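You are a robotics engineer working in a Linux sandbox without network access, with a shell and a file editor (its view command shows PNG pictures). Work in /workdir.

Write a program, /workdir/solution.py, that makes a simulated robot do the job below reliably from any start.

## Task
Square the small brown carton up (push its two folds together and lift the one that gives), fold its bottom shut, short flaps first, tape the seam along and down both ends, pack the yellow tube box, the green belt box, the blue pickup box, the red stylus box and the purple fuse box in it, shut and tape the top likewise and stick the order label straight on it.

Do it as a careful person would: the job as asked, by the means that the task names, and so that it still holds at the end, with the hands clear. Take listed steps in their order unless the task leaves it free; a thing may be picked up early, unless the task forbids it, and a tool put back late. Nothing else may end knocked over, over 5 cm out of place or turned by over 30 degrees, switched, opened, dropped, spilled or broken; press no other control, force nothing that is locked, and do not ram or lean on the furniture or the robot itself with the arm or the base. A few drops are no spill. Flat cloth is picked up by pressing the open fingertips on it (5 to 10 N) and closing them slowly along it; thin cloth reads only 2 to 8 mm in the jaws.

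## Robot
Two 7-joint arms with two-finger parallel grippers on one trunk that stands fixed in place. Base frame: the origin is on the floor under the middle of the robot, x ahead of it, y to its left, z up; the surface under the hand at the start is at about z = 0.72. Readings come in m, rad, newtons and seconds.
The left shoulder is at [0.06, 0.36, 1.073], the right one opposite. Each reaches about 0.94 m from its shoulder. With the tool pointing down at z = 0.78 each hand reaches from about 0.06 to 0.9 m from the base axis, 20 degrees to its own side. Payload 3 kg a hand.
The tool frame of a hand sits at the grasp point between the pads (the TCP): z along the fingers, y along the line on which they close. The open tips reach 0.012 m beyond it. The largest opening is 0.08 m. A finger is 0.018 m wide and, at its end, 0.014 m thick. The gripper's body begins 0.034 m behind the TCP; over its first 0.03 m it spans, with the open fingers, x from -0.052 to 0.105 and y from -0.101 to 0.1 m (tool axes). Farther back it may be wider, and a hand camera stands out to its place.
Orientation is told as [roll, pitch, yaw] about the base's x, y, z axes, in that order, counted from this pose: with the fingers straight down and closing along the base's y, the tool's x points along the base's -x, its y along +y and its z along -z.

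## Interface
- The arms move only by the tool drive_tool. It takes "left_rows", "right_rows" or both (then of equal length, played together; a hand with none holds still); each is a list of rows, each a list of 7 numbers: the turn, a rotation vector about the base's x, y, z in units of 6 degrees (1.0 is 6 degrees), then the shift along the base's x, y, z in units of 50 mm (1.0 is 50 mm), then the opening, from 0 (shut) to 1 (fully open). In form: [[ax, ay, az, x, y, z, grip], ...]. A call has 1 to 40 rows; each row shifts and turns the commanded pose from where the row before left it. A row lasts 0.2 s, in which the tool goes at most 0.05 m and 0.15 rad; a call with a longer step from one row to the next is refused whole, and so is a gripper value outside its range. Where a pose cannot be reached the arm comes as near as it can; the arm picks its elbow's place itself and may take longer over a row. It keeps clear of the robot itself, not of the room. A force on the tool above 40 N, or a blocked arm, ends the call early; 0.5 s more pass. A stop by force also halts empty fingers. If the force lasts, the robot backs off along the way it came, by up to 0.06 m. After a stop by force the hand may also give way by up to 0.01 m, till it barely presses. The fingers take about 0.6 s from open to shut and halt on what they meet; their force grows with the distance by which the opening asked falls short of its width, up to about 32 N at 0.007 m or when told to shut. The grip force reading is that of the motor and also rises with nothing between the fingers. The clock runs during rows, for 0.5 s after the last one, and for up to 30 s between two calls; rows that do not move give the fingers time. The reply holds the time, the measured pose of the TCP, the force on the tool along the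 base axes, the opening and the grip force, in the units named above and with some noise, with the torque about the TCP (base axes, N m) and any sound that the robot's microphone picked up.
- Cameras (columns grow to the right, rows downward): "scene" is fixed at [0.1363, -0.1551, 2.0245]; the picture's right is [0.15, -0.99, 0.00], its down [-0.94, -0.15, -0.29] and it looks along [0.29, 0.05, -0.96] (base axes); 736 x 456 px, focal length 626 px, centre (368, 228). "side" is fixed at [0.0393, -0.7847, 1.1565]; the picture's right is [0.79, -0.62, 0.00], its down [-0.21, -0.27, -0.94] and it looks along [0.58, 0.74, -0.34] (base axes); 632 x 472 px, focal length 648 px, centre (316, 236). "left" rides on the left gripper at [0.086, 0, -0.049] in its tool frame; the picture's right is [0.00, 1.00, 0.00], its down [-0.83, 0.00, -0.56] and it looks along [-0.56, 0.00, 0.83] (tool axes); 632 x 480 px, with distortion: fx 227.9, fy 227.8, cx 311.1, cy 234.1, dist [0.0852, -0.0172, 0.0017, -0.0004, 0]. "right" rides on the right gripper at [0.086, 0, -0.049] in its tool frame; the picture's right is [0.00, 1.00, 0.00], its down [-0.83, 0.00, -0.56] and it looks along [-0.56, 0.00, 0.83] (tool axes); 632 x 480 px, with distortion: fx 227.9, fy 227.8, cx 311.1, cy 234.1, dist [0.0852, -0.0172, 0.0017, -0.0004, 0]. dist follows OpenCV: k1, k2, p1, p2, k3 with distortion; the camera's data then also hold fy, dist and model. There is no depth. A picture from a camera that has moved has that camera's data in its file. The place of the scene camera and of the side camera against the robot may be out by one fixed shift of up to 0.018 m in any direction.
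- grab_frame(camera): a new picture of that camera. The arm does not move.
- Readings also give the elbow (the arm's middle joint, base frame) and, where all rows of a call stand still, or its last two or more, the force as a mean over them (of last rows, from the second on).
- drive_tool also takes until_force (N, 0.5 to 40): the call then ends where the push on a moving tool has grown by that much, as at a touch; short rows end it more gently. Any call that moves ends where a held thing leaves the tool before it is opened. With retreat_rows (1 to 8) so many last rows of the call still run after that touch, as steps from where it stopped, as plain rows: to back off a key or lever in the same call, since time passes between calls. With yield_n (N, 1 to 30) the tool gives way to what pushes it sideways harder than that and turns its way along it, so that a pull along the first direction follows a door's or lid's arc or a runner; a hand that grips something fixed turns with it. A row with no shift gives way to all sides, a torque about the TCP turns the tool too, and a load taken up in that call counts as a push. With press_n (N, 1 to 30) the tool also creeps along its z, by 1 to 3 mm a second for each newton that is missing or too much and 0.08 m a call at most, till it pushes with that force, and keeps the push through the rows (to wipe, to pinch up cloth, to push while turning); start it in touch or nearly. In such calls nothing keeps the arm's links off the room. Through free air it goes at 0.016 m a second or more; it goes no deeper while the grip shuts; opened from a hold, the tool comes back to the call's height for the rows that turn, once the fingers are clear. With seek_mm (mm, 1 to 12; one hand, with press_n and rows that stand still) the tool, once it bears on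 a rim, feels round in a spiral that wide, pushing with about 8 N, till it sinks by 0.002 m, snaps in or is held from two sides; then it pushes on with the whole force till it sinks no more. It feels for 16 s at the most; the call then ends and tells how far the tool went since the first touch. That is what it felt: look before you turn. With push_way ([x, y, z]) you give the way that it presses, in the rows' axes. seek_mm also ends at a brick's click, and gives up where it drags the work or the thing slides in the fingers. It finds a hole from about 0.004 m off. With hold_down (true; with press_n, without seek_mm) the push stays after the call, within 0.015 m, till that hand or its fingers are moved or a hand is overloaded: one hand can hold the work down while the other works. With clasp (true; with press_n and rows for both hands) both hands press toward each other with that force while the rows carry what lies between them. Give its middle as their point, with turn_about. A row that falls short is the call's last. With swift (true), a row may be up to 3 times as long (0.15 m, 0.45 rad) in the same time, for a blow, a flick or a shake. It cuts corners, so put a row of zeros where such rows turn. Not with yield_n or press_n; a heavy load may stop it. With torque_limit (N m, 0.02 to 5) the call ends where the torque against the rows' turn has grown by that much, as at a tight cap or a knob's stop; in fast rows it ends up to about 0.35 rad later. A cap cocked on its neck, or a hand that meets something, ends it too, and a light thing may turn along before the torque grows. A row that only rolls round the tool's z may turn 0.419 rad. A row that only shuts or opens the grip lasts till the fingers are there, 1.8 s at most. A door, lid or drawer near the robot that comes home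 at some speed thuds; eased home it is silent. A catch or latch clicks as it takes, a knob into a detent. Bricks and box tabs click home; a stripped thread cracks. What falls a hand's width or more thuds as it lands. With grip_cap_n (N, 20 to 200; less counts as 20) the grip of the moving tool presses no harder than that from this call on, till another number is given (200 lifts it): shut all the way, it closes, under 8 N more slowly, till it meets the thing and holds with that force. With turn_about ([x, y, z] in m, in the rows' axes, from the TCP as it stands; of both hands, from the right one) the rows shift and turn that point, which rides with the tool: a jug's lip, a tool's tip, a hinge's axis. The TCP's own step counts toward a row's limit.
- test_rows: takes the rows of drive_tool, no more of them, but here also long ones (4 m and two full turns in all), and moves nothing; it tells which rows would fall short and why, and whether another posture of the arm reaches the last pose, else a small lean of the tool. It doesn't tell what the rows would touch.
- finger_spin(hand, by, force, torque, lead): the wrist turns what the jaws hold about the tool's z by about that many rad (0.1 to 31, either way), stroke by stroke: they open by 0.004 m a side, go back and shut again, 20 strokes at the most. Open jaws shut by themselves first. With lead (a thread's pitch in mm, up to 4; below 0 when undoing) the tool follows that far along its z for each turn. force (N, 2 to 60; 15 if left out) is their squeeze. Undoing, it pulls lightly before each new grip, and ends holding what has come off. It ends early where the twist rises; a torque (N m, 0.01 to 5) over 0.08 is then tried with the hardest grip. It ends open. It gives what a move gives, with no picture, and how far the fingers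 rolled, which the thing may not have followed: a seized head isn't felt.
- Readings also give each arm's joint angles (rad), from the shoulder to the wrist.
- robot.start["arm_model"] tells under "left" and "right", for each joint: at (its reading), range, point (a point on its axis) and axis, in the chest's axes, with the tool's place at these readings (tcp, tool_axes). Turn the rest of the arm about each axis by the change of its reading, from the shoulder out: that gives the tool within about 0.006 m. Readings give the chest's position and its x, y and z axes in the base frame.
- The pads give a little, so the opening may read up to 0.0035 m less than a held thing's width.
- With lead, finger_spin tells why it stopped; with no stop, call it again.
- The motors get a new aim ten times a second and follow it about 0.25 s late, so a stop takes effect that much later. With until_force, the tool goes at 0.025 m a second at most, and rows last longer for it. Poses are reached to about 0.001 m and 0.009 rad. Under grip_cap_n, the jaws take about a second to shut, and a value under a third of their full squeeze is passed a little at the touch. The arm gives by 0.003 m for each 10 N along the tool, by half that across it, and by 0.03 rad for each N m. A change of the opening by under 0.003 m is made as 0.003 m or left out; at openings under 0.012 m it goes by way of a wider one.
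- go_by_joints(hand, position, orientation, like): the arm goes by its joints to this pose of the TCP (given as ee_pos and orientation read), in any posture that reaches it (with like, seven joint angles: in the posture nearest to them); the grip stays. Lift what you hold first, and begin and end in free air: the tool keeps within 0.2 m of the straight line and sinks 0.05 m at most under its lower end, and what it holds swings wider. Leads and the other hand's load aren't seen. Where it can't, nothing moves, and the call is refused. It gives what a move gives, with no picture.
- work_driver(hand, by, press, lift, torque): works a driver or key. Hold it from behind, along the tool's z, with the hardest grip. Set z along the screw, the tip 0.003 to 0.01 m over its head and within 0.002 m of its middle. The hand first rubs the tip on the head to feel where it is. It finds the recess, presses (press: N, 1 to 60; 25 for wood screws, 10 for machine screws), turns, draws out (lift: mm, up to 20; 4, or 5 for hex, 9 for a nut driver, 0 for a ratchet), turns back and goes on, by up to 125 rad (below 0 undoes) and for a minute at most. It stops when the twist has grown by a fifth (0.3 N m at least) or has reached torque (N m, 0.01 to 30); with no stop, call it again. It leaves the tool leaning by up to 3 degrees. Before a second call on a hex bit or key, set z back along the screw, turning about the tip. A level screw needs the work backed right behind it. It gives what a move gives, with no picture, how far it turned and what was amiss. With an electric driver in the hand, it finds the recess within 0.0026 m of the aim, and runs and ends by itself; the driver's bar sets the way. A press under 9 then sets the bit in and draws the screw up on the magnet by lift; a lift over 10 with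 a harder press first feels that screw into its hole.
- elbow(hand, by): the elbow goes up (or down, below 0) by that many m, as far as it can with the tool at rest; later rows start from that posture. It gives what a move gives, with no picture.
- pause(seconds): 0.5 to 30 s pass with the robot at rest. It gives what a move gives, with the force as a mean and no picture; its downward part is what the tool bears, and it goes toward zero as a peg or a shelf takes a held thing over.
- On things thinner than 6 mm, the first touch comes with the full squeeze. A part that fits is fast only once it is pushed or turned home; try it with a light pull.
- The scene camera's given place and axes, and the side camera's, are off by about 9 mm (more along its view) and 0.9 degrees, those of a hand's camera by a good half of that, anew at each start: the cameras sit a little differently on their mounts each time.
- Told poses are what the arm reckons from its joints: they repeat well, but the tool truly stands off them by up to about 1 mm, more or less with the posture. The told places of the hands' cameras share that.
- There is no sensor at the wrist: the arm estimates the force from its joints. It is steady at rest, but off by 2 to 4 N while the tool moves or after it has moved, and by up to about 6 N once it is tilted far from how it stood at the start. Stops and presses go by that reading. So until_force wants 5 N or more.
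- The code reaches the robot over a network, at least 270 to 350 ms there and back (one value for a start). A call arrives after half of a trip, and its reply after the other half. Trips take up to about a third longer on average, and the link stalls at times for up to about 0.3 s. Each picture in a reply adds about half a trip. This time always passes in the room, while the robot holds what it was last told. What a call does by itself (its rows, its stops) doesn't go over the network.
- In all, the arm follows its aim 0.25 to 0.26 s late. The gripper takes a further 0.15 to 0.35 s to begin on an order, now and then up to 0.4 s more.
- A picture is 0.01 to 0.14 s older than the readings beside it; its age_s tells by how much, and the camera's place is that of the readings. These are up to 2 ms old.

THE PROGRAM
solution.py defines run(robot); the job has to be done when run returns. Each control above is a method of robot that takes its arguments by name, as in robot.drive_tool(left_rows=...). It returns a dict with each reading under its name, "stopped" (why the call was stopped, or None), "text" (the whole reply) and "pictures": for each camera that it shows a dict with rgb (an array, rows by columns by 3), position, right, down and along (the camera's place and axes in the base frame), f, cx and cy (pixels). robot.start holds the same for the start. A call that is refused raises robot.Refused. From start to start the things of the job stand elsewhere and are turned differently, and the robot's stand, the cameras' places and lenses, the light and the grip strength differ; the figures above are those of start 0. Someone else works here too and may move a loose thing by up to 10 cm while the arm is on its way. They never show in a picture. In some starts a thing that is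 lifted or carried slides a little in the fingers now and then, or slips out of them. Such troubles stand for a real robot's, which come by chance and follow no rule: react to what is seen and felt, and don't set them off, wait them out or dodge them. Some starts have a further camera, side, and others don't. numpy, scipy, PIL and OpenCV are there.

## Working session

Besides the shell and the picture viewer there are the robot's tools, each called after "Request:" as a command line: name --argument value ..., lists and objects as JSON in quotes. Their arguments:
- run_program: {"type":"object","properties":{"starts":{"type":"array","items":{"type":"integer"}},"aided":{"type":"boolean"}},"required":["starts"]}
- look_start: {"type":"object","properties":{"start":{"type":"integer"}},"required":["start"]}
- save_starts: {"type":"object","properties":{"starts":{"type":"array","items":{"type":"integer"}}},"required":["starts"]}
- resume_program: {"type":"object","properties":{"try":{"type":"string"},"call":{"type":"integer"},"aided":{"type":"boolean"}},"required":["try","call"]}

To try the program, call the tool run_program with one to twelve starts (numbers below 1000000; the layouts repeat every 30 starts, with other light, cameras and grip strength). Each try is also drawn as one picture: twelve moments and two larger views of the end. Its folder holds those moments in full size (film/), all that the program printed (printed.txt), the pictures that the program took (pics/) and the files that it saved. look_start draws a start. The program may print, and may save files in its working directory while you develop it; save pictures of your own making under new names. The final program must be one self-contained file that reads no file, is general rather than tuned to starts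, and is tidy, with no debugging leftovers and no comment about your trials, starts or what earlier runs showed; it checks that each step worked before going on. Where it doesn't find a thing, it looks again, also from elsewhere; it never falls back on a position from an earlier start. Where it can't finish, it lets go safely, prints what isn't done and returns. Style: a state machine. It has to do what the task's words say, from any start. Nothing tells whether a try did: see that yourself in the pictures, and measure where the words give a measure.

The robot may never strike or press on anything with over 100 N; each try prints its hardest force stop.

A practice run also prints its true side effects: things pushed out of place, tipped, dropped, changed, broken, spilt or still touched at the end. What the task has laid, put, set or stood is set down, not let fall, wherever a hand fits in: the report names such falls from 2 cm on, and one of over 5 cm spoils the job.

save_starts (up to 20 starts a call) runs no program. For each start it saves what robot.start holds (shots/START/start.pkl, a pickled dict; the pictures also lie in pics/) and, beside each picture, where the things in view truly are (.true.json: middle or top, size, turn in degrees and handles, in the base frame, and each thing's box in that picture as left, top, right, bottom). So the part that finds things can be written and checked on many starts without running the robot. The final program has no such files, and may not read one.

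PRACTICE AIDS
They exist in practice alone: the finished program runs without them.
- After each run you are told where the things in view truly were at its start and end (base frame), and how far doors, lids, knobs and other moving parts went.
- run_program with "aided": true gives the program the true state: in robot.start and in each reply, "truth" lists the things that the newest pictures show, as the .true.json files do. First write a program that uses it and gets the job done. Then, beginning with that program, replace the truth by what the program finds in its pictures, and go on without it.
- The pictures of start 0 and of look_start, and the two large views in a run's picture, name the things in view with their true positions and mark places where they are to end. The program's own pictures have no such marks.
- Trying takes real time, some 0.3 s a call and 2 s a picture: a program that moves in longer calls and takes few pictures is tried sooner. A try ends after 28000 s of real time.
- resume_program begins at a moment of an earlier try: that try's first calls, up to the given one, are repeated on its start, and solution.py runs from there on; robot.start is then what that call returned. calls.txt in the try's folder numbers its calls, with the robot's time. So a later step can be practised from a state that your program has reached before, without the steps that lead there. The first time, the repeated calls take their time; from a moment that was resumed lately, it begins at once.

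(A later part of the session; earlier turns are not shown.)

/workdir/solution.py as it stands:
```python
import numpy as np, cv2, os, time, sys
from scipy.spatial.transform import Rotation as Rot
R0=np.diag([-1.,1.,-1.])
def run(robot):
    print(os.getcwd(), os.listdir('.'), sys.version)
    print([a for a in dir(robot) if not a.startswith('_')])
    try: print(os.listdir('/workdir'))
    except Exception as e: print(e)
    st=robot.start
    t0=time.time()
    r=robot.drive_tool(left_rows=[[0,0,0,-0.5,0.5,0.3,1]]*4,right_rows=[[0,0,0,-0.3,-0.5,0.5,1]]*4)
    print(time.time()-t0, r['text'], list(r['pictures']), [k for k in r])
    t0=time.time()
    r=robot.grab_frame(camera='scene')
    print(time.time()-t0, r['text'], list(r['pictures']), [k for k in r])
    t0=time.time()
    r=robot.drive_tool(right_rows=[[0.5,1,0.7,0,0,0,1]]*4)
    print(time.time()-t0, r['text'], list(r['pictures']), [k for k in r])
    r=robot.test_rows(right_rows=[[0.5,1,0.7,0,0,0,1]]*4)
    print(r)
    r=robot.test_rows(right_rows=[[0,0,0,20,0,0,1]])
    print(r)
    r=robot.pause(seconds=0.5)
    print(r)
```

```bash
cd /workdir; mkdir -p dev; cat > dev/lib.py <<'E'
import math, time
import numpy as np, cv2
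from scipy.spatial.transform import Rotation as Rot, Slerp
R0=np.diag([-1.,1.,-1.])
X,Y,Z=np.eye(3)
def V(*a): return np.array(a,float)
def unit(v): v=np.asarray(v,float); return v/np.linalg.norm(v)
def rot(axis,deg): return Rot.from_rotvec(unit(axis)*math.radians(deg)).as_matrix()
def ori(roll=0,pitch=0,yaw=0): return Rot.from_euler('xyz',[roll,pitch,yaw],degrees=True).as_matrix()@R0
def axes(z,x):
    z=unit(z); x=unit(np.asarray(x,float)-z*np.dot(x,z)); return np.column_stack([x,np.cross(z,x),z])
def rotvec(R): return Rot.from_matrix(R).as_rotvec()
class Bot:
    def __init__(s,robot):
        s.r=robot; s.last=dict(robot.start); s.p={}; s.R={}; s.g={}; s.n=0
        s.sync()
        for h in ('left','right'):
            w=s.last[h+'_gripper_width']
            s.g[h]=0. if s.last[h+'_grasp_force']>5 else min(1,w/0.08)
    def pos(s,h): return np.array(s.last[h+'_ee_pos'])
    def ori(s,h): return Rot.from_euler('xyz',s.last[h+'_orientation']).as_matrix()@R0
    def sync(s):
        for h in ('left','right'): s.p[h]=s.pos(h); s.R[h]=s.ori(h)
    def take(s,r,tag=''):
        s.last.update(r); s.n+=1
        extra=[l for l in r['text'].split('\n') if not any(l.startswith(k) for k in ('t:','left_','right_','chest','left joints','right joints'))]
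        msg=f"[{s.n}] {tag} t={r.get('t')} stop={r['stopped']} {extra if extra else ''}"
        for h in ('left','right'):
            if h+'_ee_pos' in r and (h in tag or 'both' in tag):
                msg+=f"\n     {h[0]} p={r[h+'_ee_pos']} e={np.round((s.pos(h)-s.p[h])*1000,1)} er={np.round(np.degrees(rotvec(s.ori(h)@s.R[h].T)),1)} F={r.get(h+'_mean force',r[h+'_wrist_force'])} T={r[h+'_ft_torque']} w={r[h+'_gripper_width']} gf={r[h+'_grasp_force']} q={r[h+'_joint angles']}"
        print(msg,flush=True)
        return r
    def move(s,left=None,right=None,v=0.2,w=0.7,hold=0,tag='',**kw):
        """waypoint lists [(p,R,g)], None keeps"""
        W={h:([x] if isinstance(x,tuple) else list(x)) for h,x in (('left',left),('right',right)) if x is not None}
        n=max(len(x) for x in W.values()); rows={h:[] for h in W}
        for k in range(n):
            seg={}; m=1
            for h,x in W.items():
                p,R,g=(tuple(x[k])+(None,None))[:3] if k<len(x) else (None,None,None)
                p=s.p[h] if p is None else np.asarray(p,float); R=s.R[h] if R is None else R; g=s.g[h] if g is None else g
                d=p-s.p[h]; a=rotvec(R@s.R[h].T); seg[h]=(d,a,g)
                m=max(m,math.ceil(np.linalg.norm(d)/(v*0.2)-1e-6),math.ceil(np.linalg.norm(a)/(w*0.2)-1e-6))
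                s.p[h],s.R[h],s.g[h]=p,R,g
            for h,(d,a,g) in seg.items():
                rows[h]+=[[*map(float,np.degrees(a)/6/m),*map(float,d/0.05/m),float(g)]]*m
        for h in W: rows[h]+=[[0,0,0,0,0,0,float(s.g[h])]]*hold
        N=len(next(iter(rows.values())))
        for i in range(0,N,40):
            t0=time.time()
            r=s.r.drive_tool(**{h+'_rows':x[i:i+40] for h,x in rows.items()},**kw)
            s.take(r,f"{tag} {'+'.join(W)} rows={len(rows[list(W)[0]][i:i+40])} real={time.time()-t0:.1f}")
            if r['stopped']: 
                for h in W: s.p[h]=s.pos(h); s.R[h]=s.ori(h)
                break
        return r
    def joints(s,h,p,R,like=None):
        o=Rot.from_matrix(R@R0.T).as_euler('xyz')
        kw={} if like is None else dict(like=list(map(float,like)))
        r=s.r.go_by_joints(hand=h,position=list(map(float,p)),orientation=list(map(float,o)),**kw)
        s.p[h]=np.array(p,float); s.R[h]=R
        return s.take(r,'joints '+h)
    def pic(s,cam,name=None):
        r=s.r.grab_frame(camera=cam); s.n+=1
        if 'truth' in r: s.last['truth']=r['truth']
        P=r['pictures'][cam]
        if name: cv2.imwrite(name+'.png',P['rgb'][...,::-1])
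        print(f'[{s.n}] pic {cam} {name or ""}',flush=True)
        return P
    def truth(s,name):
        for t in s.last.get('truth',[]):
            if t['name']==name: return t
    def show(s,*keys):
        for t in s.last.get('truth',[]):
            if any(k in t['name'] for k in keys):
                print('     T',{k:v for k,v in t.items() if k not in ('box','moves','shut_open','handles')})
CAM_P=V(0.086,0,-0.049); CAM_A=V(-0.5635,0,0.8261); CAM_D=V(-0.8261,0,-0.5635)
def view(target,along,down,dist):
    """tool pose whose camera looks at target"""
    a=unit(along); d=unit(np.asarray(down,float)-a*np.dot(down,a))
    Cw=np.column_stack([np.cross(d,a),d,a]); Ct=np.column_stack([np.cross(CAM_D,CAM_A),CAM_D,CAM_A])
    R=Rot.from_matrix(Cw@Ct.T).as_matrix()
    return np.asarray(target)-a*dist-R@CAM_P,R
E
cat > dev/mk.sh <<'E'
#!/bin/bash
cd /workdir; cat dev/lib.py - > solution.py
E
chmod +x dev/mk.sh
dev/mk.sh <<'E'
def run(robot):
    b=Bot(robot)
    # leaflet
    b.move(left=(V(0.55,0.3,1.05),),right=view(V(0.80,-0.2,0.86),V(0.85,0,-0.55),V(0.55,0,0.85),0.25))
    b.pic('right')
    b.move(right=view(V(0.80,-0.26,0.80),V(0.8,0,-0.6),V(0.55,0,0.85),0.17))
    b.pic('right')
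    # tape gun
    b.move(right=[(V(0.5,-0.35,0.95),ori()),view(V(0.52,-0.52,0.76),V(0.1,0,-1),X,0.2)])
    b.pic('right')
    b.move(right=view(V(0.44,-0.53,0.76),V(0.05,0,-1),X,0.135))
    b.pic('right')
    b.move(right=view(V(0.44,-0.53,0.76),V(0.7,0,-0.7),X,0.17))
    b.pic('right')
    b.move(right=[(V(0.45,-0.5,0.92),ori()),view(V(0.46,-0.53,0.76),V(0,-0.7,-0.7),-Y,0.18)])
    b.pic('right')
    b.move(right=[(V(0.45,-0.5,0.92),ori()),view(V(0.46,-0.53,0.76),V(0,0.7,-0.7),Y,0.18)])
    b.pic('right')
    b.move(right=[(V(0.45,-0.5,0.92),ori()),view(V(0.59,-0.41,0.80),V(0.8,0,-0.6),X,0.16)])
    b.pic('right')
    b.pic('scene'); b.pic('side')
E
```

```text
(no output)
```

Request:
run_program --starts '[0]'

```text
start 0: the program ran to its end; ended at 29 s after 18 calls; force stops 0; side effects: none; picture: runs/004_start0/film.png
truly, at the start (base frame, m): small brown carton middle [0.528, -0.084, 0.732], turned -90.0 degrees; yellow tube box middle [0.679, 0.102, 0.747], turned -90.0 degrees; small brown carton inside top [0.491, -0.084, 0.801], turned -90.0 degrees; green belt box middle [0.599, 0.103, 0.741], turned -90.0 degrees; blue pickup box middle [0.514, 0.148, 0.747], turned -90.0 degrees; red stylus box middle [0.513, 0.068, 0.743], turned -90.0 degrees; purple fuse box middle [0.434, 0.104, 0.741], turned -90.0 degrees; order label middle [0.614, -0.41, 0.805], turned -90.0 degrees; small brown carton back wall middle [0.527, -0.219, 0.74], turned to 178.0 degrees (shut 90.0, open 0.0); small brown carton back top flap middle [0.604, -0.22, 0.74], turned to 0.0 degrees (shut 90.0, open 0.0); small brown carton right wall middle [0.527, -0.252, 0.734], turned to 2.0 degrees (shut 90.0, open 0.0); small brown carton right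 top flap middle [0.6, -0.252, 0.734], turned to -0.0 degrees (shut 90.0, open 0.0); packing job board middle [0.552, -0.202, 0.725], turned -90.0 degrees; small brown carton back bottom flap middle [0.449, -0.219, 0.74], turned to 0.0 degrees (shut 90.0, open 0.0); small brown carton right bottom flap middle [0.453, -0.251, 0.734], turned to -0.0 degrees (shut 90.0, open 0.0); label feeder middle [0.652, -0.41, 0.767], turned -90.0 degrees
truly, at the end (base frame, m): small brown carton middle [0.528, -0.084, 0.732], turned -90.0 degrees; yellow tube box middle [0.679, 0.102, 0.747], turned -90.0 degrees; small brown carton inside top [0.491, -0.084, 0.801], turned -90.0 degrees; green belt box middle [0.599, 0.103, 0.741], turned -90.0 degrees; blue pickup box middle [0.514, 0.148, 0.747], turned -90.0 degrees; red stylus box middle [0.513, 0.068, 0.743], turned -90.0 degrees; purple fuse box middle [0.434, 0.104, 0.741], turned -90.0 degrees; order label middle [0.614, -0.41, 0.805], turned -90.0 degrees; label feeder middle [0.652, -0.41, 0.767], turned -90.0 degrees; red tape gun middle [0.552, -0.537, 0.759], turned 180.0 degrees; small brown carton right wall middle [0.527, -0.252, 0.734], turned to 2.0 degrees (shut 90.0, open 0.0); small brown carton right top flap middle [0.6, -0.252, 0.734], turned to -0.0 degrees (shut 90.0, open 0.0); small brown carton back wall middle [0.527, -0.219, 0.74], turned to 178.0 degrees (shut 90.0, open 0.0); small brown carton right bottom flap middle [0.453, -0.251, 0.734], turned to -0.0 degrees (shut 90.0, open 0.0); small brown carton back top flap middle [0.604, -0.22, 0.74], turned to 0.0 degrees (shut 90.0, open 0.0); packing job board middle [0.552, -0.202, 0.725], turned -90.0 degrees
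truly, parts that move: small brown carton back wall turns from 90 (shut) to 0 (open) degrees: 178 at the start, 178 to 178 on the way, 178 at the end; small brown carton back top flap turns from 90 (shut) to 0 (open) degrees: 0 at the start, 0 to 0 on the way, 0 at the end; small brown carton right wall turns from 90 (shut) to 0 (open) degrees: 2 at the start, 2 to 2 on the way, 2 at the end; small brown carton right top flap turns from 90 (shut) to 0 (open) degrees: -0 at the start, -0 to -0 on the way, -0 at the end; small brown carton back bottom flap turns from 90 (shut) to 0 (open) degrees: 0 at the start, 0 to 0 on the way, 0 at the end; small brown carton right bottom flap turns from 90 (shut) to 0 (open) degrees: -0 at the start, -0 to -0 on the way, -0 at the end; small brown carton front top flap turns from 90 (shut) to 0 (open) degrees: 0 at the start, 0 to 0 on the way, 0 at the end; small brown carton left top flap turns from 90 (shut) to 0 (open) degrees: 0 at the start, 0 to 0 on the way, 0 at the end
[1]  left+right rows=4 real=8.8 t=1.9 stop=None 
     l p=[0.5498, 0.2994, 1.0496] e=[-0.2 -0.6 -0.4] er=[0. 0. 0.] F=[-0.6, 0.9, 0.0] T=[-0.16, -0.19, 0.14] w=0.08 gf=0.0 q=[0.098, -0.136, 0.024, 2.286, 0.003, 0.991, 0.12]
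     r p=[0.6883, -0.2, 0.9841] e=[-0.1  0.   0.1] er=[ 0.  -0.1  0.2] F=[1.5, 3.2, -0.3] T=[-0.43, 0.13, -0.07] w=0.08 gf=0.1 q=[0.208, 0.258, 0.042, 2.098, -0.265, 0.41, 0.468]
[2] pic right 
[3]  right rows=4 real=8.1 t=4.0 stop=None 
     r p=[0.7608, -0.2605, 0.8836] e=[-0.4 -0.5  0.2] er=[-0.1 -0.1  0. ] F=[-0.1, 3.2, 0.2] T=[-0.42, -0.11, -0.01] w=0.08 gf=0.1 q=[0.084, 0.597, 0.058, 1.833, -0.195, 0.393, 0.293]
[4] pic right 
[5]  right rows=13 real=15.2 t=8.0 stop=None 
     r p=[0.5516, -0.5201, 0.8749] e=[-0.6 -0.1  0.1] er=[0.3 0.2 0. ] F=[1.8, 4.5, 0.4] T=[-0.55, 0.12, 0.37] w=0.08 gf=0.1 q=[-0.227, 0.454, -0.047, 1.936, -0.115, 1.243, -0.215]
[6] pic right 
[7]  right rows=3 real=6.3 t=9.9 stop=None 
     r p=[0.4806, -0.5302, 0.8086] e=[-0.5 -0.2  0.4] er=[0.1 0.1 0. ] F=[2.4, 2.1, 0.6] T=[-0.26, 0.17, 0.29] w=0.08 gf=0.0 q=[-0.25, 0.463, -0.077, 2.15, -0.152, 1.061, -0.218]
[8] pic right 
[9]  right rows=6 real=9.9 t=12.5 stop=None 
     r p=[0.413, -0.5298, 0.8485] e=[-0.4  0.2  0.5] er=[-0.2 -0.2 -0.1] F=[0.4, 1.6, -0.7] T=[-0.21, -0.07, -0.01] w=0.08 gf=0.2 q=[-0.433, 0.028, 0.066, 2.827, 0.539, 0.122, -0.895]
[10] pic right 
[11]  right rows=15 real=14.2 t=16.8 stop=None 
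     r p=[0.4589, -0.4961, 0.855] e=[-1.1  0.2 -0.1] er=[ 0.1 -0.3 -0.4] F=[1.6, 0.8, 0.9] T=[-0.12, 0.14, 0.18] w=0.08 gf=0.1 q=[-0.483, 0.072, 0.143, 2.672, -0.515, 0.377, 1.716]
[12] pic right 
[13]  right rows=24 real=23.2 t=23.0 stop=None 
     r p=[0.4588, -0.5631, 0.8551] e=[-1.2  0.6 -0. ] er=[-0.1 -0.1  0.2] F=[0.2, 2.6, -1.1] T=[-0.3, -0.07, 0.24] w=0.08 gf=0.1 q=[-0.538, 0.155, 0.038, 2.508, 0.286, 0.586, -2.321]
[14] pic right 
[15]  right rows=16 real=17.5 t=27.6 stop=None 
     r p=[0.5589, -0.4093, 0.8779] e=[-0.3  0.7  0.5] er=[ 0.   0.  -0.1] F=[0.5, 1.5, 0.1] T=[-0.33, -0.13, 0.0] w=0.08 gf=0.1 q=[-0.272, 0.164, 0.176, 2.599, 0.077, 0.056, -0.176]
[16] pic right 
[17] pic scene 
[18] pic side
```

```bash
cd /workdir; cat > tools/m.py <<'E'
import sys,glob,cv2,numpy as np
# usage: m.py run cols scale  ids...   (id like 004_right; suffix r = rotate 180)
run=sorted(glob.glob(f'/workdir/runs/{sys.argv[1]}*'))[0]; cols=int(sys.argv[2]); sc=float(sys.argv[3])
ims=[]
ids=sys.argv[4:] or [f.split('/')[-1][:-4] for f in sorted(glob.glob(run+'/pics/*.png')) if '/000_' not in f]
for a in ids:
    flip=a.endswith('R'); a=a.rstrip('R')
    fs=sorted(glob.glob(f'{run}/pics/{int(a):03d}_*.png')) if a.isdigit() else sorted(glob.glob(f'{run}/pics/{a}*.png')+glob.glob(f'{run}/{a}*.png'))
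    for f in fs:
        i=cv2.imread(f)
        if flip: i=i[::-1,::-1].copy()
        if sc!=1: i=cv2.resize(i,None,fx=sc,fy=sc,interpolation=cv2.INTER_AREA if sc<1 else cv2.INTER_CUBIC)
        cv2.putText(i,f.split('/')[-1][:-4],(5,15),0,0.5,(0,255,255),1); ims.append(i)
h=max(i.shape[0] for i in ims); w=max(i.shape[1] for i in ims); rows=(len(ims)+cols-1)//cols
M=np.zeros((rows*h,cols*w,3),np.uint8)
for k,i in enumerate(ims): M[(k//cols)*h:(k//cols)*h+i.shape[0],(k%cols)*w:(k%cols)*w+i.shape[1]]=i
cv2.imwrite('/workdir/v/a.png',M)
E
python3 tools/m.py 004 2 1.3 6R 8R 10R 12R 14R 16R; cp v/a.png v/b.png;  python3 tools/m.py 004 1 2 2R 4R
```

```text
(no output)
```

View /workdir/v/a.png

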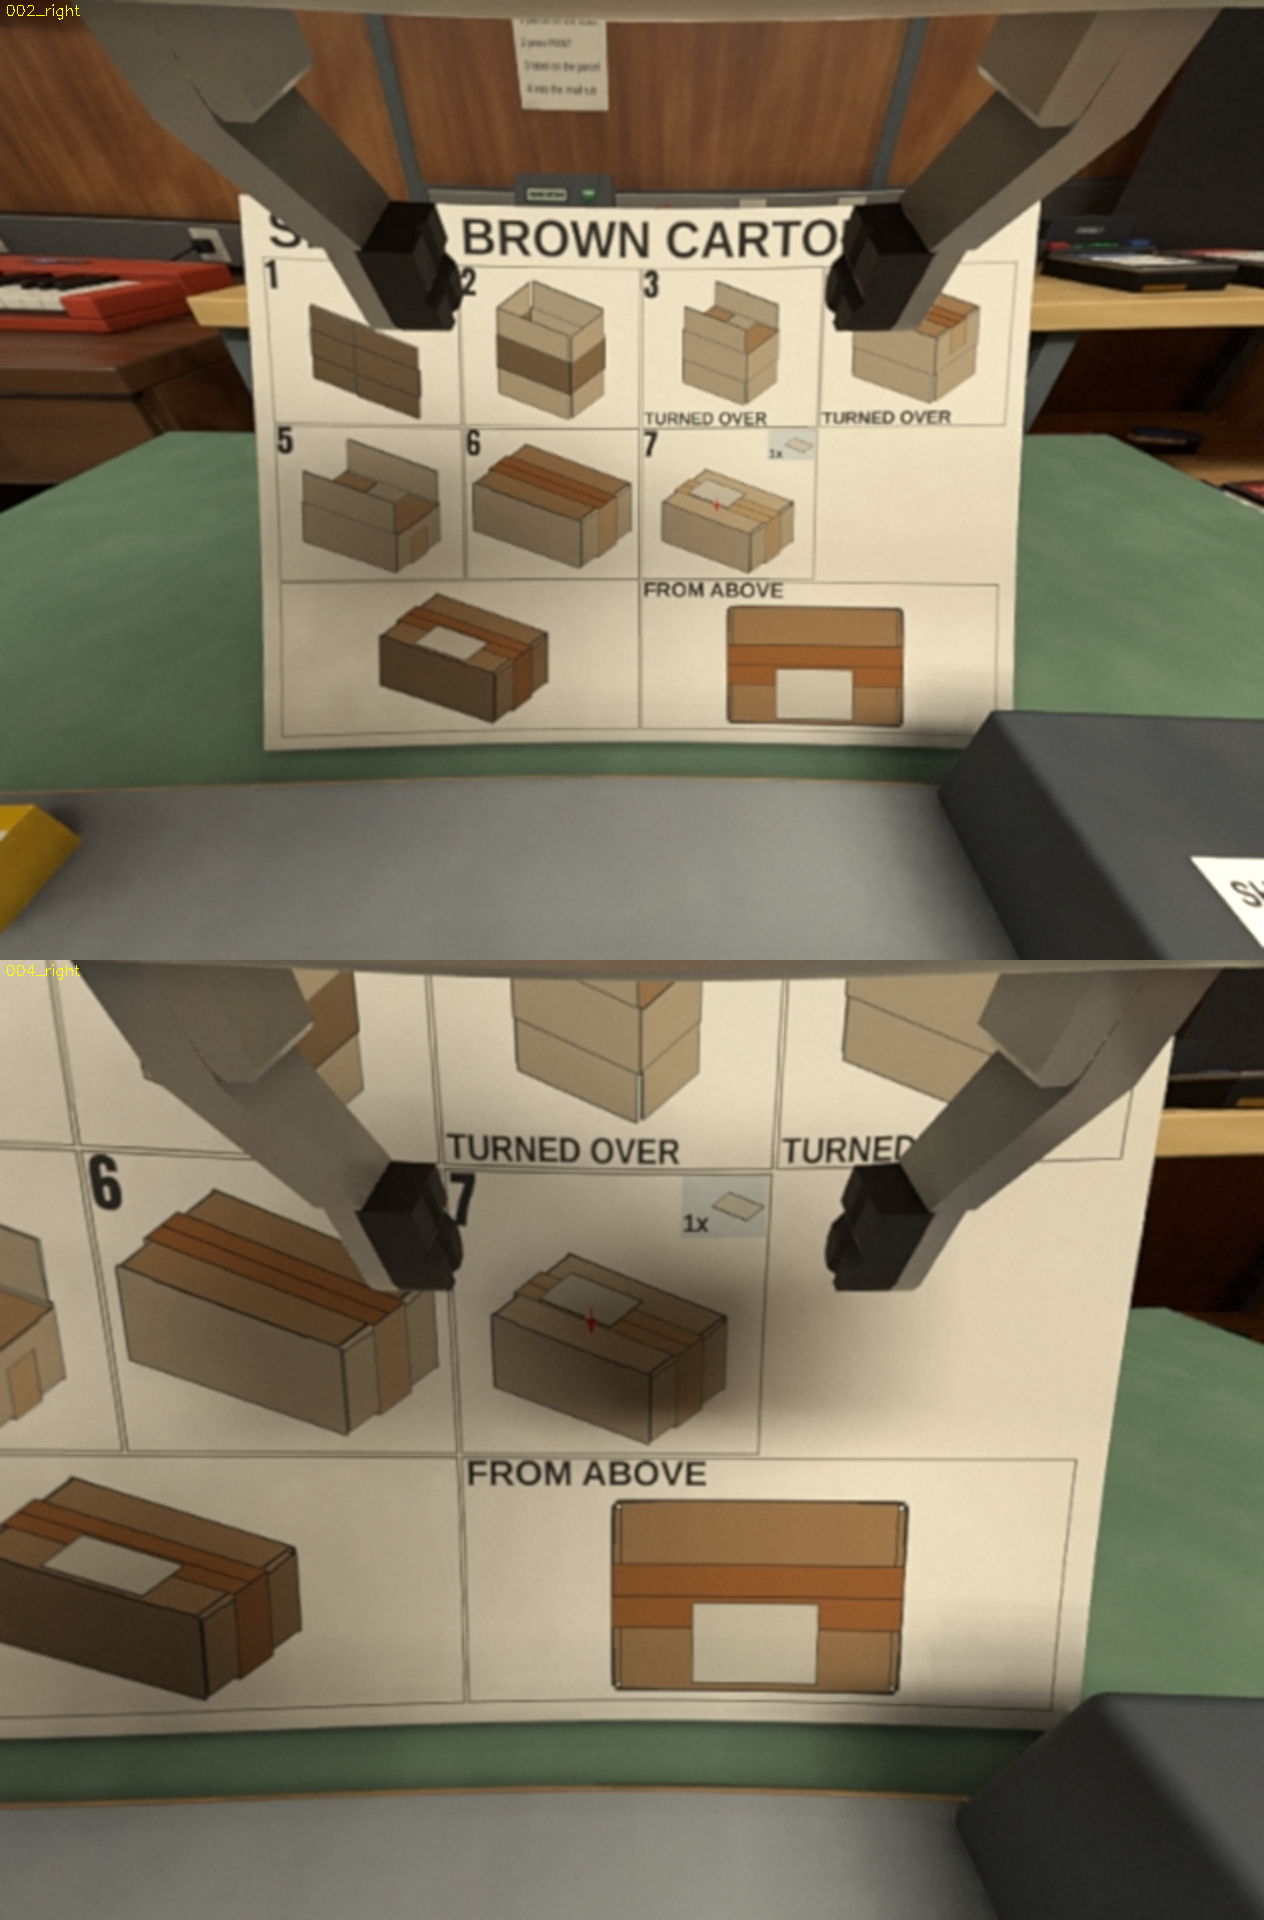

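View /workdir/v/b.png

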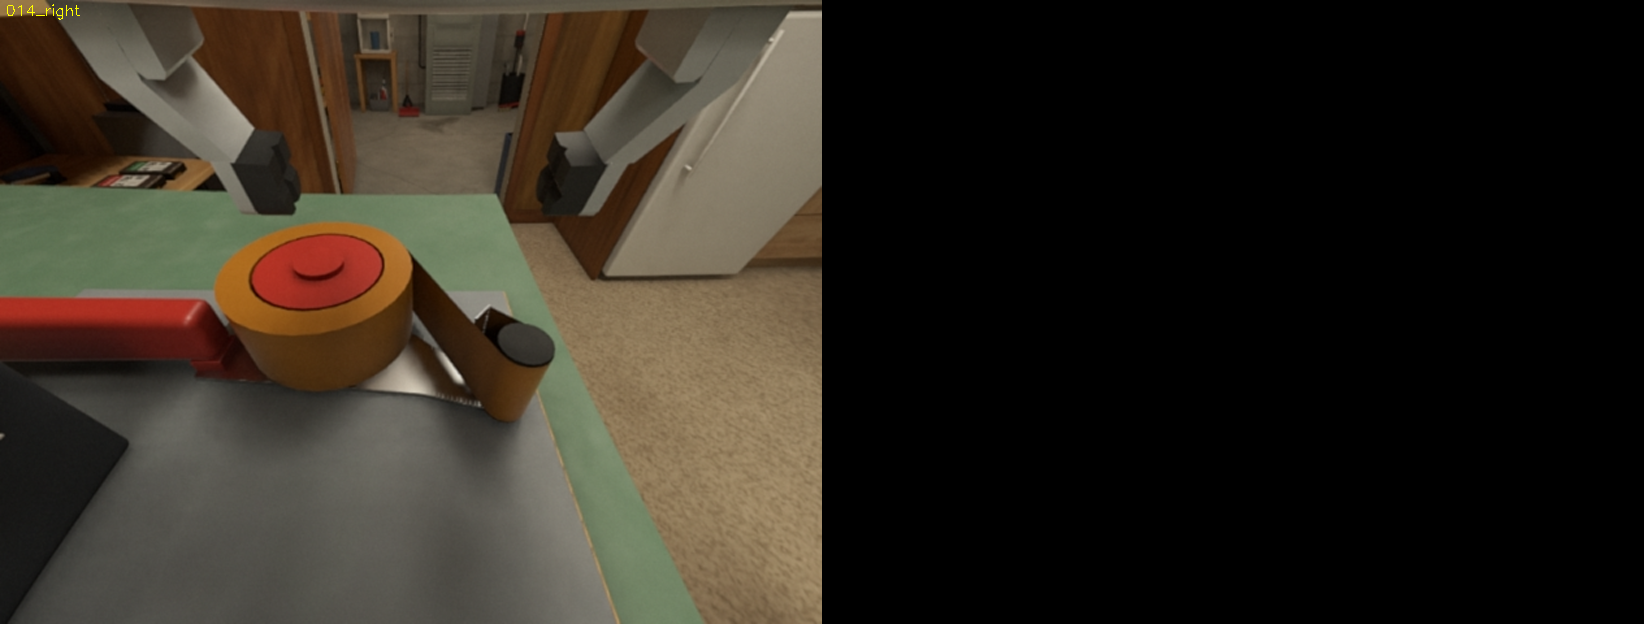

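```bash
cd /workdir; ls runs/004_start0/pics runs/004_start0; cat runs/004_start0/calls.txt | tr '\n' ';'
```

```text
runs/004_start0:
calls.txt
film
film.png
pics
printed.txt
solution.py

runs/004_start0/pics:
000_left.json
000_left.png
000_right.json
000_right.png
000_scene.json
000_scene.png
000_side.json
000_side.png
002_right.json
002_right.png
004_right.json
004_right.png
007_right.json
007_right.png
009_right.json
009_right.png
011_right.json
011_right.png
014_right.json
014_right.png
017_right.json
017_right.png
019_right.json
019_right.png
021_scene.json
021_scene.png
022_side.json
022_side.png
1 1.9 s drive_tool;2 2.2 s grab_frame;3 4.0 s drive_tool;4 4.4 s grab_frame;5 8.0 s drive_tool;6 8.3 s grab_frame;7 9.9 s drive_tool;8 10.2 s grab_frame;9 12.5 s drive_tool;10 12.8 s grab_frame;11 16.8 s drive_tool;12 17.2 s grab_frame;13 23.0 s drive_tool;14 23.3 s grab_frame;15 27.6 s drive_tool;16 28.0 s grab_frame;17 28.5 s grab_frame;18 28.9 s grab_frame;
```

```bash
cd /workdir; python3 tools/m.py 004 2 1.2 7R 9R 11R 17R 19R 21
```

```text
(no output)
```

View /workdir/v/a.png

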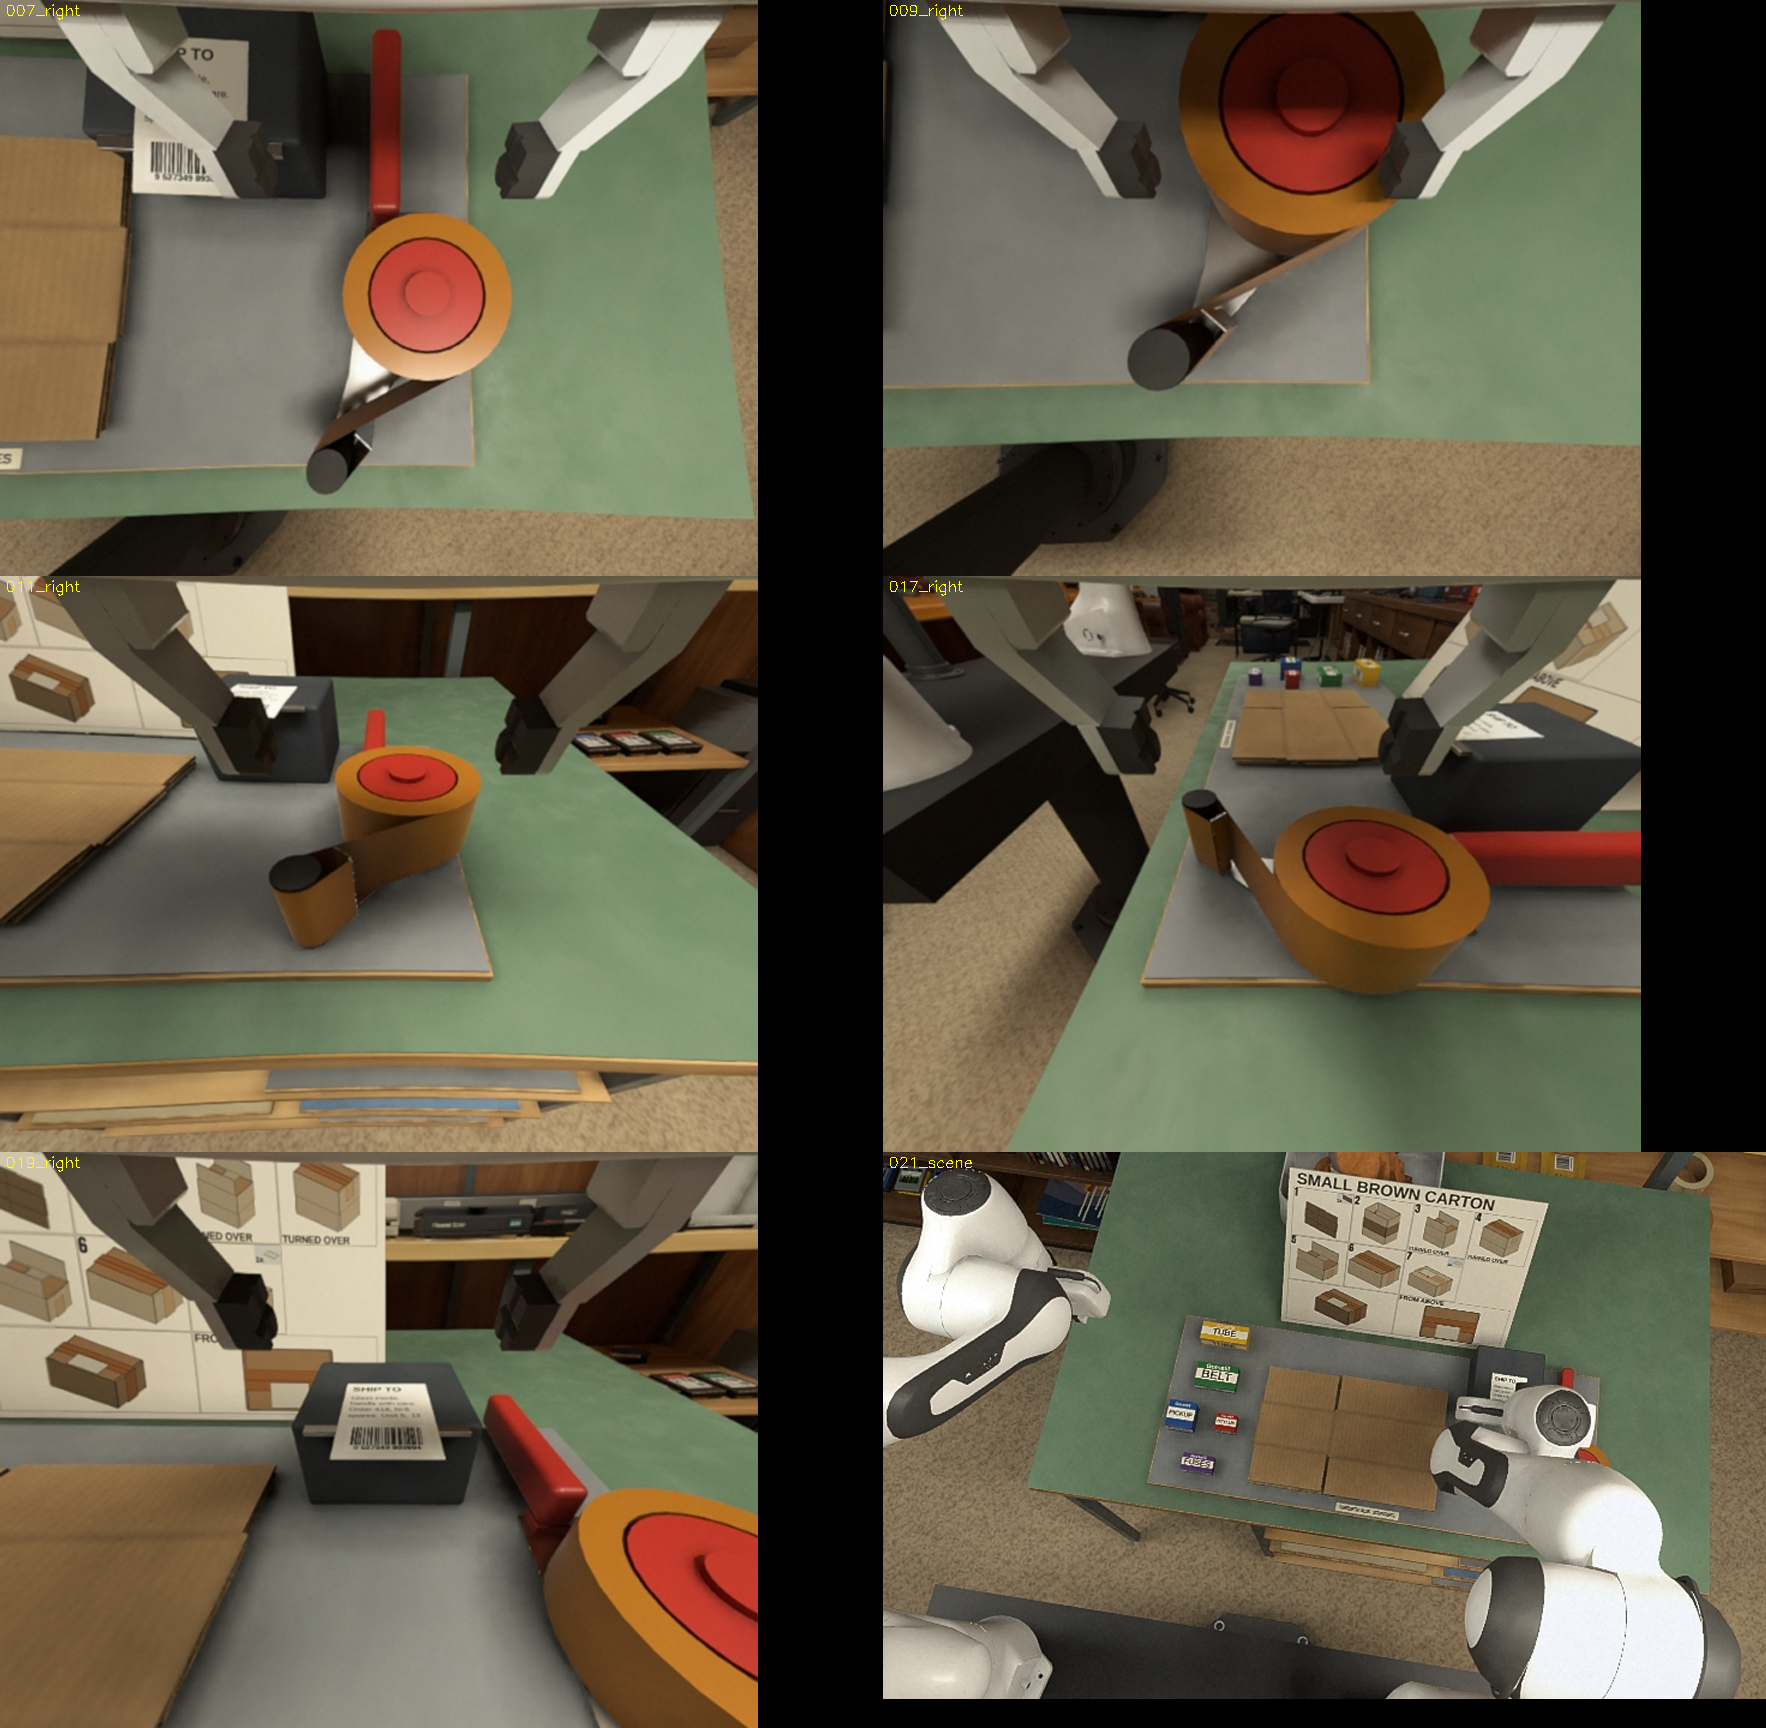

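```bash
cd /workdir; python3 - <<'E'
s=open('dev/lib.py').read()
s=s.replace("""        if name: cv2.imwrite(name+'.png',P['rgb'][...,::-1])
        print(f'[{s.n}] pic {cam} {name or ""}',flush=True)""","""        import pickle
        pickle.dump(dict(P,state={k:v for k,v in s.last.items() if k not in('pictures','arm_model')}),open(f'p{s.n:03d}_{cam}.pkl','wb'))
        print(f'[{s.n}] pic {cam} {name or ""}',flush=True)""")
s=s.replace("""    def show(s,*keys):""","""    def ang(s):
        T=s.last.get('truth',[]); o=[]
        for t in T:
            n=t['name']
            if n=='small brown carton': o.insert(0,f"C{t['centre']} yaw{t['yaw']} tilt{t['tilt']}")
            elif 'now' in t: o.append(''.join(w[0] for w in n.split()[3:])+f"={t['now']:.0f}")
        print('     A',' '.join(sorted(o)))
    def show(s,*keys):""")
s=s.replace(""" q={r[h+'_joint angles']}\"""","""\"+(f" q={r[h+'_joint angles']}" if s.q else '')""").replace("s.n=0\n","s.n=0; s.q=False\n")
open('dev/lib.py','w').write(s)
E
cat > tools/m.py <<'E'
import sys,glob,cv2,pickle,numpy as np
# usage: m.py run cols scale [call numbers, suffix :x0,y0,x1,y1 crops]
run=sorted(glob.glob(f'/workdir/runs/{sys.argv[1]}*'))[0]; cols=int(sys.argv[2]); sc=float(sys.argv[3])
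ims=[]
ids=sys.argv[4:] or [f.split('/')[-1][1:4] for f in sorted(glob.glob(run+'/p*.pkl'))]
for a in ids:
    a,_,crop=a.partition(':')
    for f in sorted(glob.glob(f'{run}/p{int(a):03d}_*.pkl')):
        i=pickle.load(open(f,'rb'))['rgb'][...,::-1].copy()
        if 'left' in f[-10:] or 'right' in f[-10:]: i=i[::-1,::-1].copy()
        if crop: x0,y0,x1,y1=map(int,crop.split(',')); i=i[y0:y1,x0:x1].copy()
        if sc!=1: i=cv2.resize(i,None,fx=sc,fy=sc,interpolation=cv2.INTER_AREA if sc<1 else cv2.INTER_CUBIC)
        cv2.putText(i,f.split('/')[-1][:-4],(5,15),0,0.5,(0,255,255),1); ims.append(i)
h=max(i.shape[0] for i in ims); w=max(i.shape[1] for i in ims); rows=(len(ims)+cols-1)//cols
M=np.zeros((rows*h,cols*w,3),np.uint8)
for k,i in enumerate(ims): M[(k//cols)*h:(k//cols)*h+i.shape[0],(k%cols)*w:(k%cols)*w+i.shape[1]]=i
cv2.imwrite('/workdir/v/a.png',M)
E
dev/mk.sh <<'E'
def run(robot):
    b=Bot(robot)
    # look at the left gripper with the right camera
    b.move(left=(V(0.5,0.1,0.95),ori(yaw=0),0),right=view(V(0.48,0.1,1.0),V(0,1,-0.35),Z,0.3))
    b.pic('right')
    b.move(left=(V(0.5,0.1,0.95),ori(yaw=-90),0))
    b.pic('right')
    yl=0.016; yp=-0.184; zp=0.733; xc=0.515
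    Rr=ori(roll=12)
    def tcp(q): return q+Rr@V(0,0.04,-0.010)
    q0=V(xc,-0.321,0.7355)
    b.move(left=[(V(xc,yl+0.013,0.80),)],right=[(tcp(q0+V(0,-0.008,0.1)),Rr)])
    b.move(left=[(V(xc,yl+0.013,0.744),)],right=[(tcp(q0+V(0,-0.008,0.0)),Rr)],v=0.08)
    b.pic('side'); b.pic('right')
    b.move(right=(tcp(q0+V(0,0.008,0)),),v=0.02,until_force=6,tag='both'); b.ang()
    b.move(right=(b.p['right']+V(0,0.001,0.01),),v=0.02,tag='both'); b.ang()
    b.move(right=(b.p['right']+V(0,0.003,0.01),),v=0.02,tag='both'); b.ang()
    b.pic('side'); b.pic('right'); b.ang()
E
```

```text
(no output)
```

Request:
run_program --starts '[0]' --aided true

```text
start 0: the program ran to its end; ended at 20 s after 13 calls; force stops 0; side effects: sc carton is still touched; sc carton right is still touched; sc carton left is still touched; picture: runs/005_start0/film.png
truly, at the start (base frame, m): small brown carton middle [0.528, -0.084, 0.732], turned -90.0 degrees; yellow tube box middle [0.679, 0.102, 0.747], turned -90.0 degrees; small brown carton inside top [0.491, -0.084, 0.801], turned -90.0 degrees; green belt box middle [0.599, 0.103, 0.741], turned -90.0 degrees; blue pickup box middle [0.514, 0.148, 0.747], turned -90.0 degrees; red stylus box middle [0.513, 0.068, 0.743], turned -90.0 degrees; purple fuse box middle [0.434, 0.104, 0.741], turned -90.0 degrees; order label middle [0.614, -0.41, 0.805], turned -90.0 degrees; small brown carton back wall middle [0.527, -0.219, 0.74], turned to 178.0 degrees (shut 90.0, open 0.0); small brown carton back top flap middle [0.604, -0.22, 0.74], turned to 0.0 degrees (shut 90.0, open 0.0); small brown carton right wall middle [0.527, -0.252, 0.734], turned to 2.0 degrees (shut 90.0, open 0.0); small brown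 carton right top flap middle [0.6, -0.252, 0.734], turned to -0.0 degrees (shut 90.0, open 0.0); packing job board middle [0.552, -0.202, 0.725], turned -90.0 degrees; small brown carton back bottom flap middle [0.449, -0.219, 0.74], turned to 0.0 degrees (shut 90.0, open 0.0); small brown carton right bottom flap middle [0.453, -0.251, 0.734], turned to -0.0 degrees (shut 90.0, open 0.0); label feeder middle [0.652, -0.41, 0.767], turned -90.0 degrees
truly, at the end (base frame, m): small brown carton middle [0.528, -0.078, 0.738], turned -90.0 degrees; yellow tube box middle [0.679, 0.102, 0.747], turned -90.0 degrees; small brown carton inside top [0.491, -0.074, 0.807], turned -90.0 degrees; green belt box middle [0.599, 0.103, 0.741], turned -90.0 degrees; blue pickup box middle [0.514, 0.148, 0.747], turned -90.0 degrees; red stylus box middle [0.513, 0.068, 0.743], turned -90.0 degrees; purple fuse box middle [0.434, 0.104, 0.741], turned -90.0 degrees; order label middle [0.614, -0.41, 0.805], turned -90.0 degrees; small brown carton right wall middle [0.527, -0.245, 0.75], turned to 2.0 degrees (shut 90.0, open 0.0); small brown carton back wall middle [0.527, -0.212, 0.755], turned to 178.0 degrees (shut 90.0, open 0.0); small brown carton right bottom flap middle [0.453, -0.245, 0.75], turned to -0.0 degrees (shut 90.0, open 0.0); small brown carton left wall middle [0.528, -0.045, 0.742], turned to 2.0 degrees (shut 90.0, open 0.0); small brown carton back bottom flap middle [0.45, -0.212, 0.755], turned to 0.0 degrees (shut 90.0, open 0.0); packing job board middle [0.552, -0.202, 0.725], turned -90.0 degrees; small brown carton left bottom flap middle [0.454, -0.045, 0.742], turned to 0.0 degrees (shut 90.0, open 0.0); small brown carton back top flap middle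 [0.605, -0.213, 0.755], turned to 0.0 degrees (shut 90.0, open 0.0)
truly, parts that move: small brown carton back wall turns from 90 (shut) to 0 (open) degrees: 178 at the start, 178 to 178 on the way, 178 at the end; small brown carton back top flap turns from 90 (shut) to 0 (open) degrees: 0 at the start, 0 to 0 on the way, 0 at the end; small brown carton right wall turns from 90 (shut) to 0 (open) degrees: 2 at the start, 2 to 2 on the way, 2 at the end; small brown carton right top flap turns from 90 (shut) to 0 (open) degrees: -0 at the start, -0 to -0 on the way, -0 at the end; small brown carton back bottom flap turns from 90 (shut) to 0 (open) degrees: 0 at the start, 0 to 0 on the way, 0 at the end; small brown carton right bottom flap turns from 90 (shut) to 0 (open) degrees: -0 at the start, -0 to -0 on the way, -0 at the end; small brown carton left wall turns from 90 (shut) to 0 (open) degrees: 2 at the start, 2 to 2 on the way, 2 at the end; small brown carton left bottom flap turns from 90 (shut) to 0 (open) degrees: 0 at the start, 0 to 0 on the way, 0 at the end
[1]  left+right rows=12 real=9.6 t=3.1 stop=None 
     l p=[0.5001, 0.0999, 0.9496] e=[ 0.1 -0.1 -0.4] er=[ 0.  -0.1  0. ] F=[-0.1, 0.5, 0.0] T=[-0.03, -0.11, 0.02] w=0.0 gf=24.7
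     r p=[0.48, -0.085, 1.1113] e=[ 0.  -0.1  0.6] er=[ 0.2 -0.   0.1] F=[-1.0, 2.2, -1.1] T=[-0.05, -0.21, -0.06] w=0.08 gf=0.1
[2] pic right 
[3]  left rows=12 real=8.8 t=7.0 stop=None 
     l p=[0.5003, 0.0995, 0.9496] e=[ 0.3 -0.5 -0.4] er=[ 0.1  0.1 -0.1] F=[-0.4, -0.1, 0.5] T=[0.05, -0.27, 0.21] w=0.0 gf=24.5
[4] pic right 
[5]  left+right rows=12 real=9.2 t=10.7 stop=None 
     l p=[0.5154, 0.0287, 0.8] e=[ 0.4 -0.3  0. ] er=[0.1 0.1 0.2] F=[-0.3, 0.4, 0.4] T=[-0.1, 0.04, 0.17] w=0.0 gf=24.8
     r p=[0.5152, -0.2932, 0.8549] e=[ 0.2 -1.2  1.3] er=[-0.2 -0.2 -0.2] F=[0.5, 3.5, 0.2] T=[-0.33, -0.07, 0.07] w=0.08 gf=0.0
[6]  left+right rows=7 real=6.1 t=13.0 stop=None 
     l p=[0.5157, 0.029, 0.7436] e=[ 0.7  0.  -0.4] er=[0.1 0.1 0.2] F=[0.3, 0.4, 0.6] T=[-0.08, -0.1, 0.16] w=0.0 gf=24.8
     r p=[0.515, -0.2926, 0.7546] e=[ 0.  -0.6  1. ] er=[-0.2 -0.3 -0. ] F=[0.2, 2.5, -0.7] T=[-0.24, -0.02, 0.1] w=0.08 gf=0.0
[7] pic side 
[8] pic right 
[9] both right rows=4 real=6.2 t=15.7 stop=None 
     l p=[0.5156, 0.0293, 0.7436] e=[ 0.6  0.3 -0.4] er=[0.1 0.1 0.2] F=[0.0, 1.8, 0.7] T=[-0.09, -0.2, 0.16] w=0.0 gf=24.7
     r p=[0.5151, -0.2773, 0.754] e=[ 0.1 -1.3  0.4] er=[-0.3 -0.3 -0. ] F=[0.2, 1.8, -0.5] T=[-0.26, -0.08, 0.15] w=0.08 gf=0.1
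     A C[0.528, -0.08, 0.732] yaw-90.0 tilt0 bbf=0 btf=0 bw=178 lbf=0 lw=2 rbf=-0 rw=2
[10] both right rows=3 real=9.1 t=17.1 stop=None 
     l p=[0.5156, 0.0297, 0.7436] e=[ 0.6  0.7 -0.4] er=[0.2 0.1 0.2] F=[-0.7, 3.5, 0.9] T=[-0.05, -0.21, 0.14] w=0.0 gf=24.5
     r p=[0.5152, -0.2764, 0.764] e=[ 0.2 -1.4  0.4] er=[-0.3 -0.3 -0. ] F=[1.0, -2.0, -0.4] T=[-0.18, 0.03, 0.09] w=0.08 gf=0.1
     A C[0.528, -0.079, 0.735] yaw-90.0 tilt2 bbf=0 btf=0 bw=178 lbf=0 lw=2 rbf=-0 rw=2
[11] both right rows=3 real=7.5 t=18.5 stop=None 
     l p=[0.5159, 0.0305, 0.7434] e=[ 0.9  1.5 -0.6] er=[0.2 0.1 0.2] F=[-0.7, 5.8, 0.3] T=[-0.02, -0.25, 0.11] w=0.0 gf=25.0
     r p=[0.5153, -0.2747, 0.774] e=[ 0.3 -2.7  0.4] er=[-0.4 -0.3 -0.1] F=[1.4, -2.9, -0.5] T=[-0.38, 0.01, 0.03] w=0.08 gf=0.2
     A C[0.528, -0.078, 0.738] yaw-90.0 tilt3 bbf=0 btf=0 bw=178 lbf=0 lw=2 rbf=-0 rw=2
[12] pic side 
[13] pic right 
     A C[0.528, -0.078, 0.738] yaw-90.0 tilt3 bbf=0 btf=0 bw=178 lbf=0 lw=2 rbf=-0 rw=2
```

```bash
cd /workdir; python3 tools/m.py 005 2 1.2 
```

```text
(no output)
```

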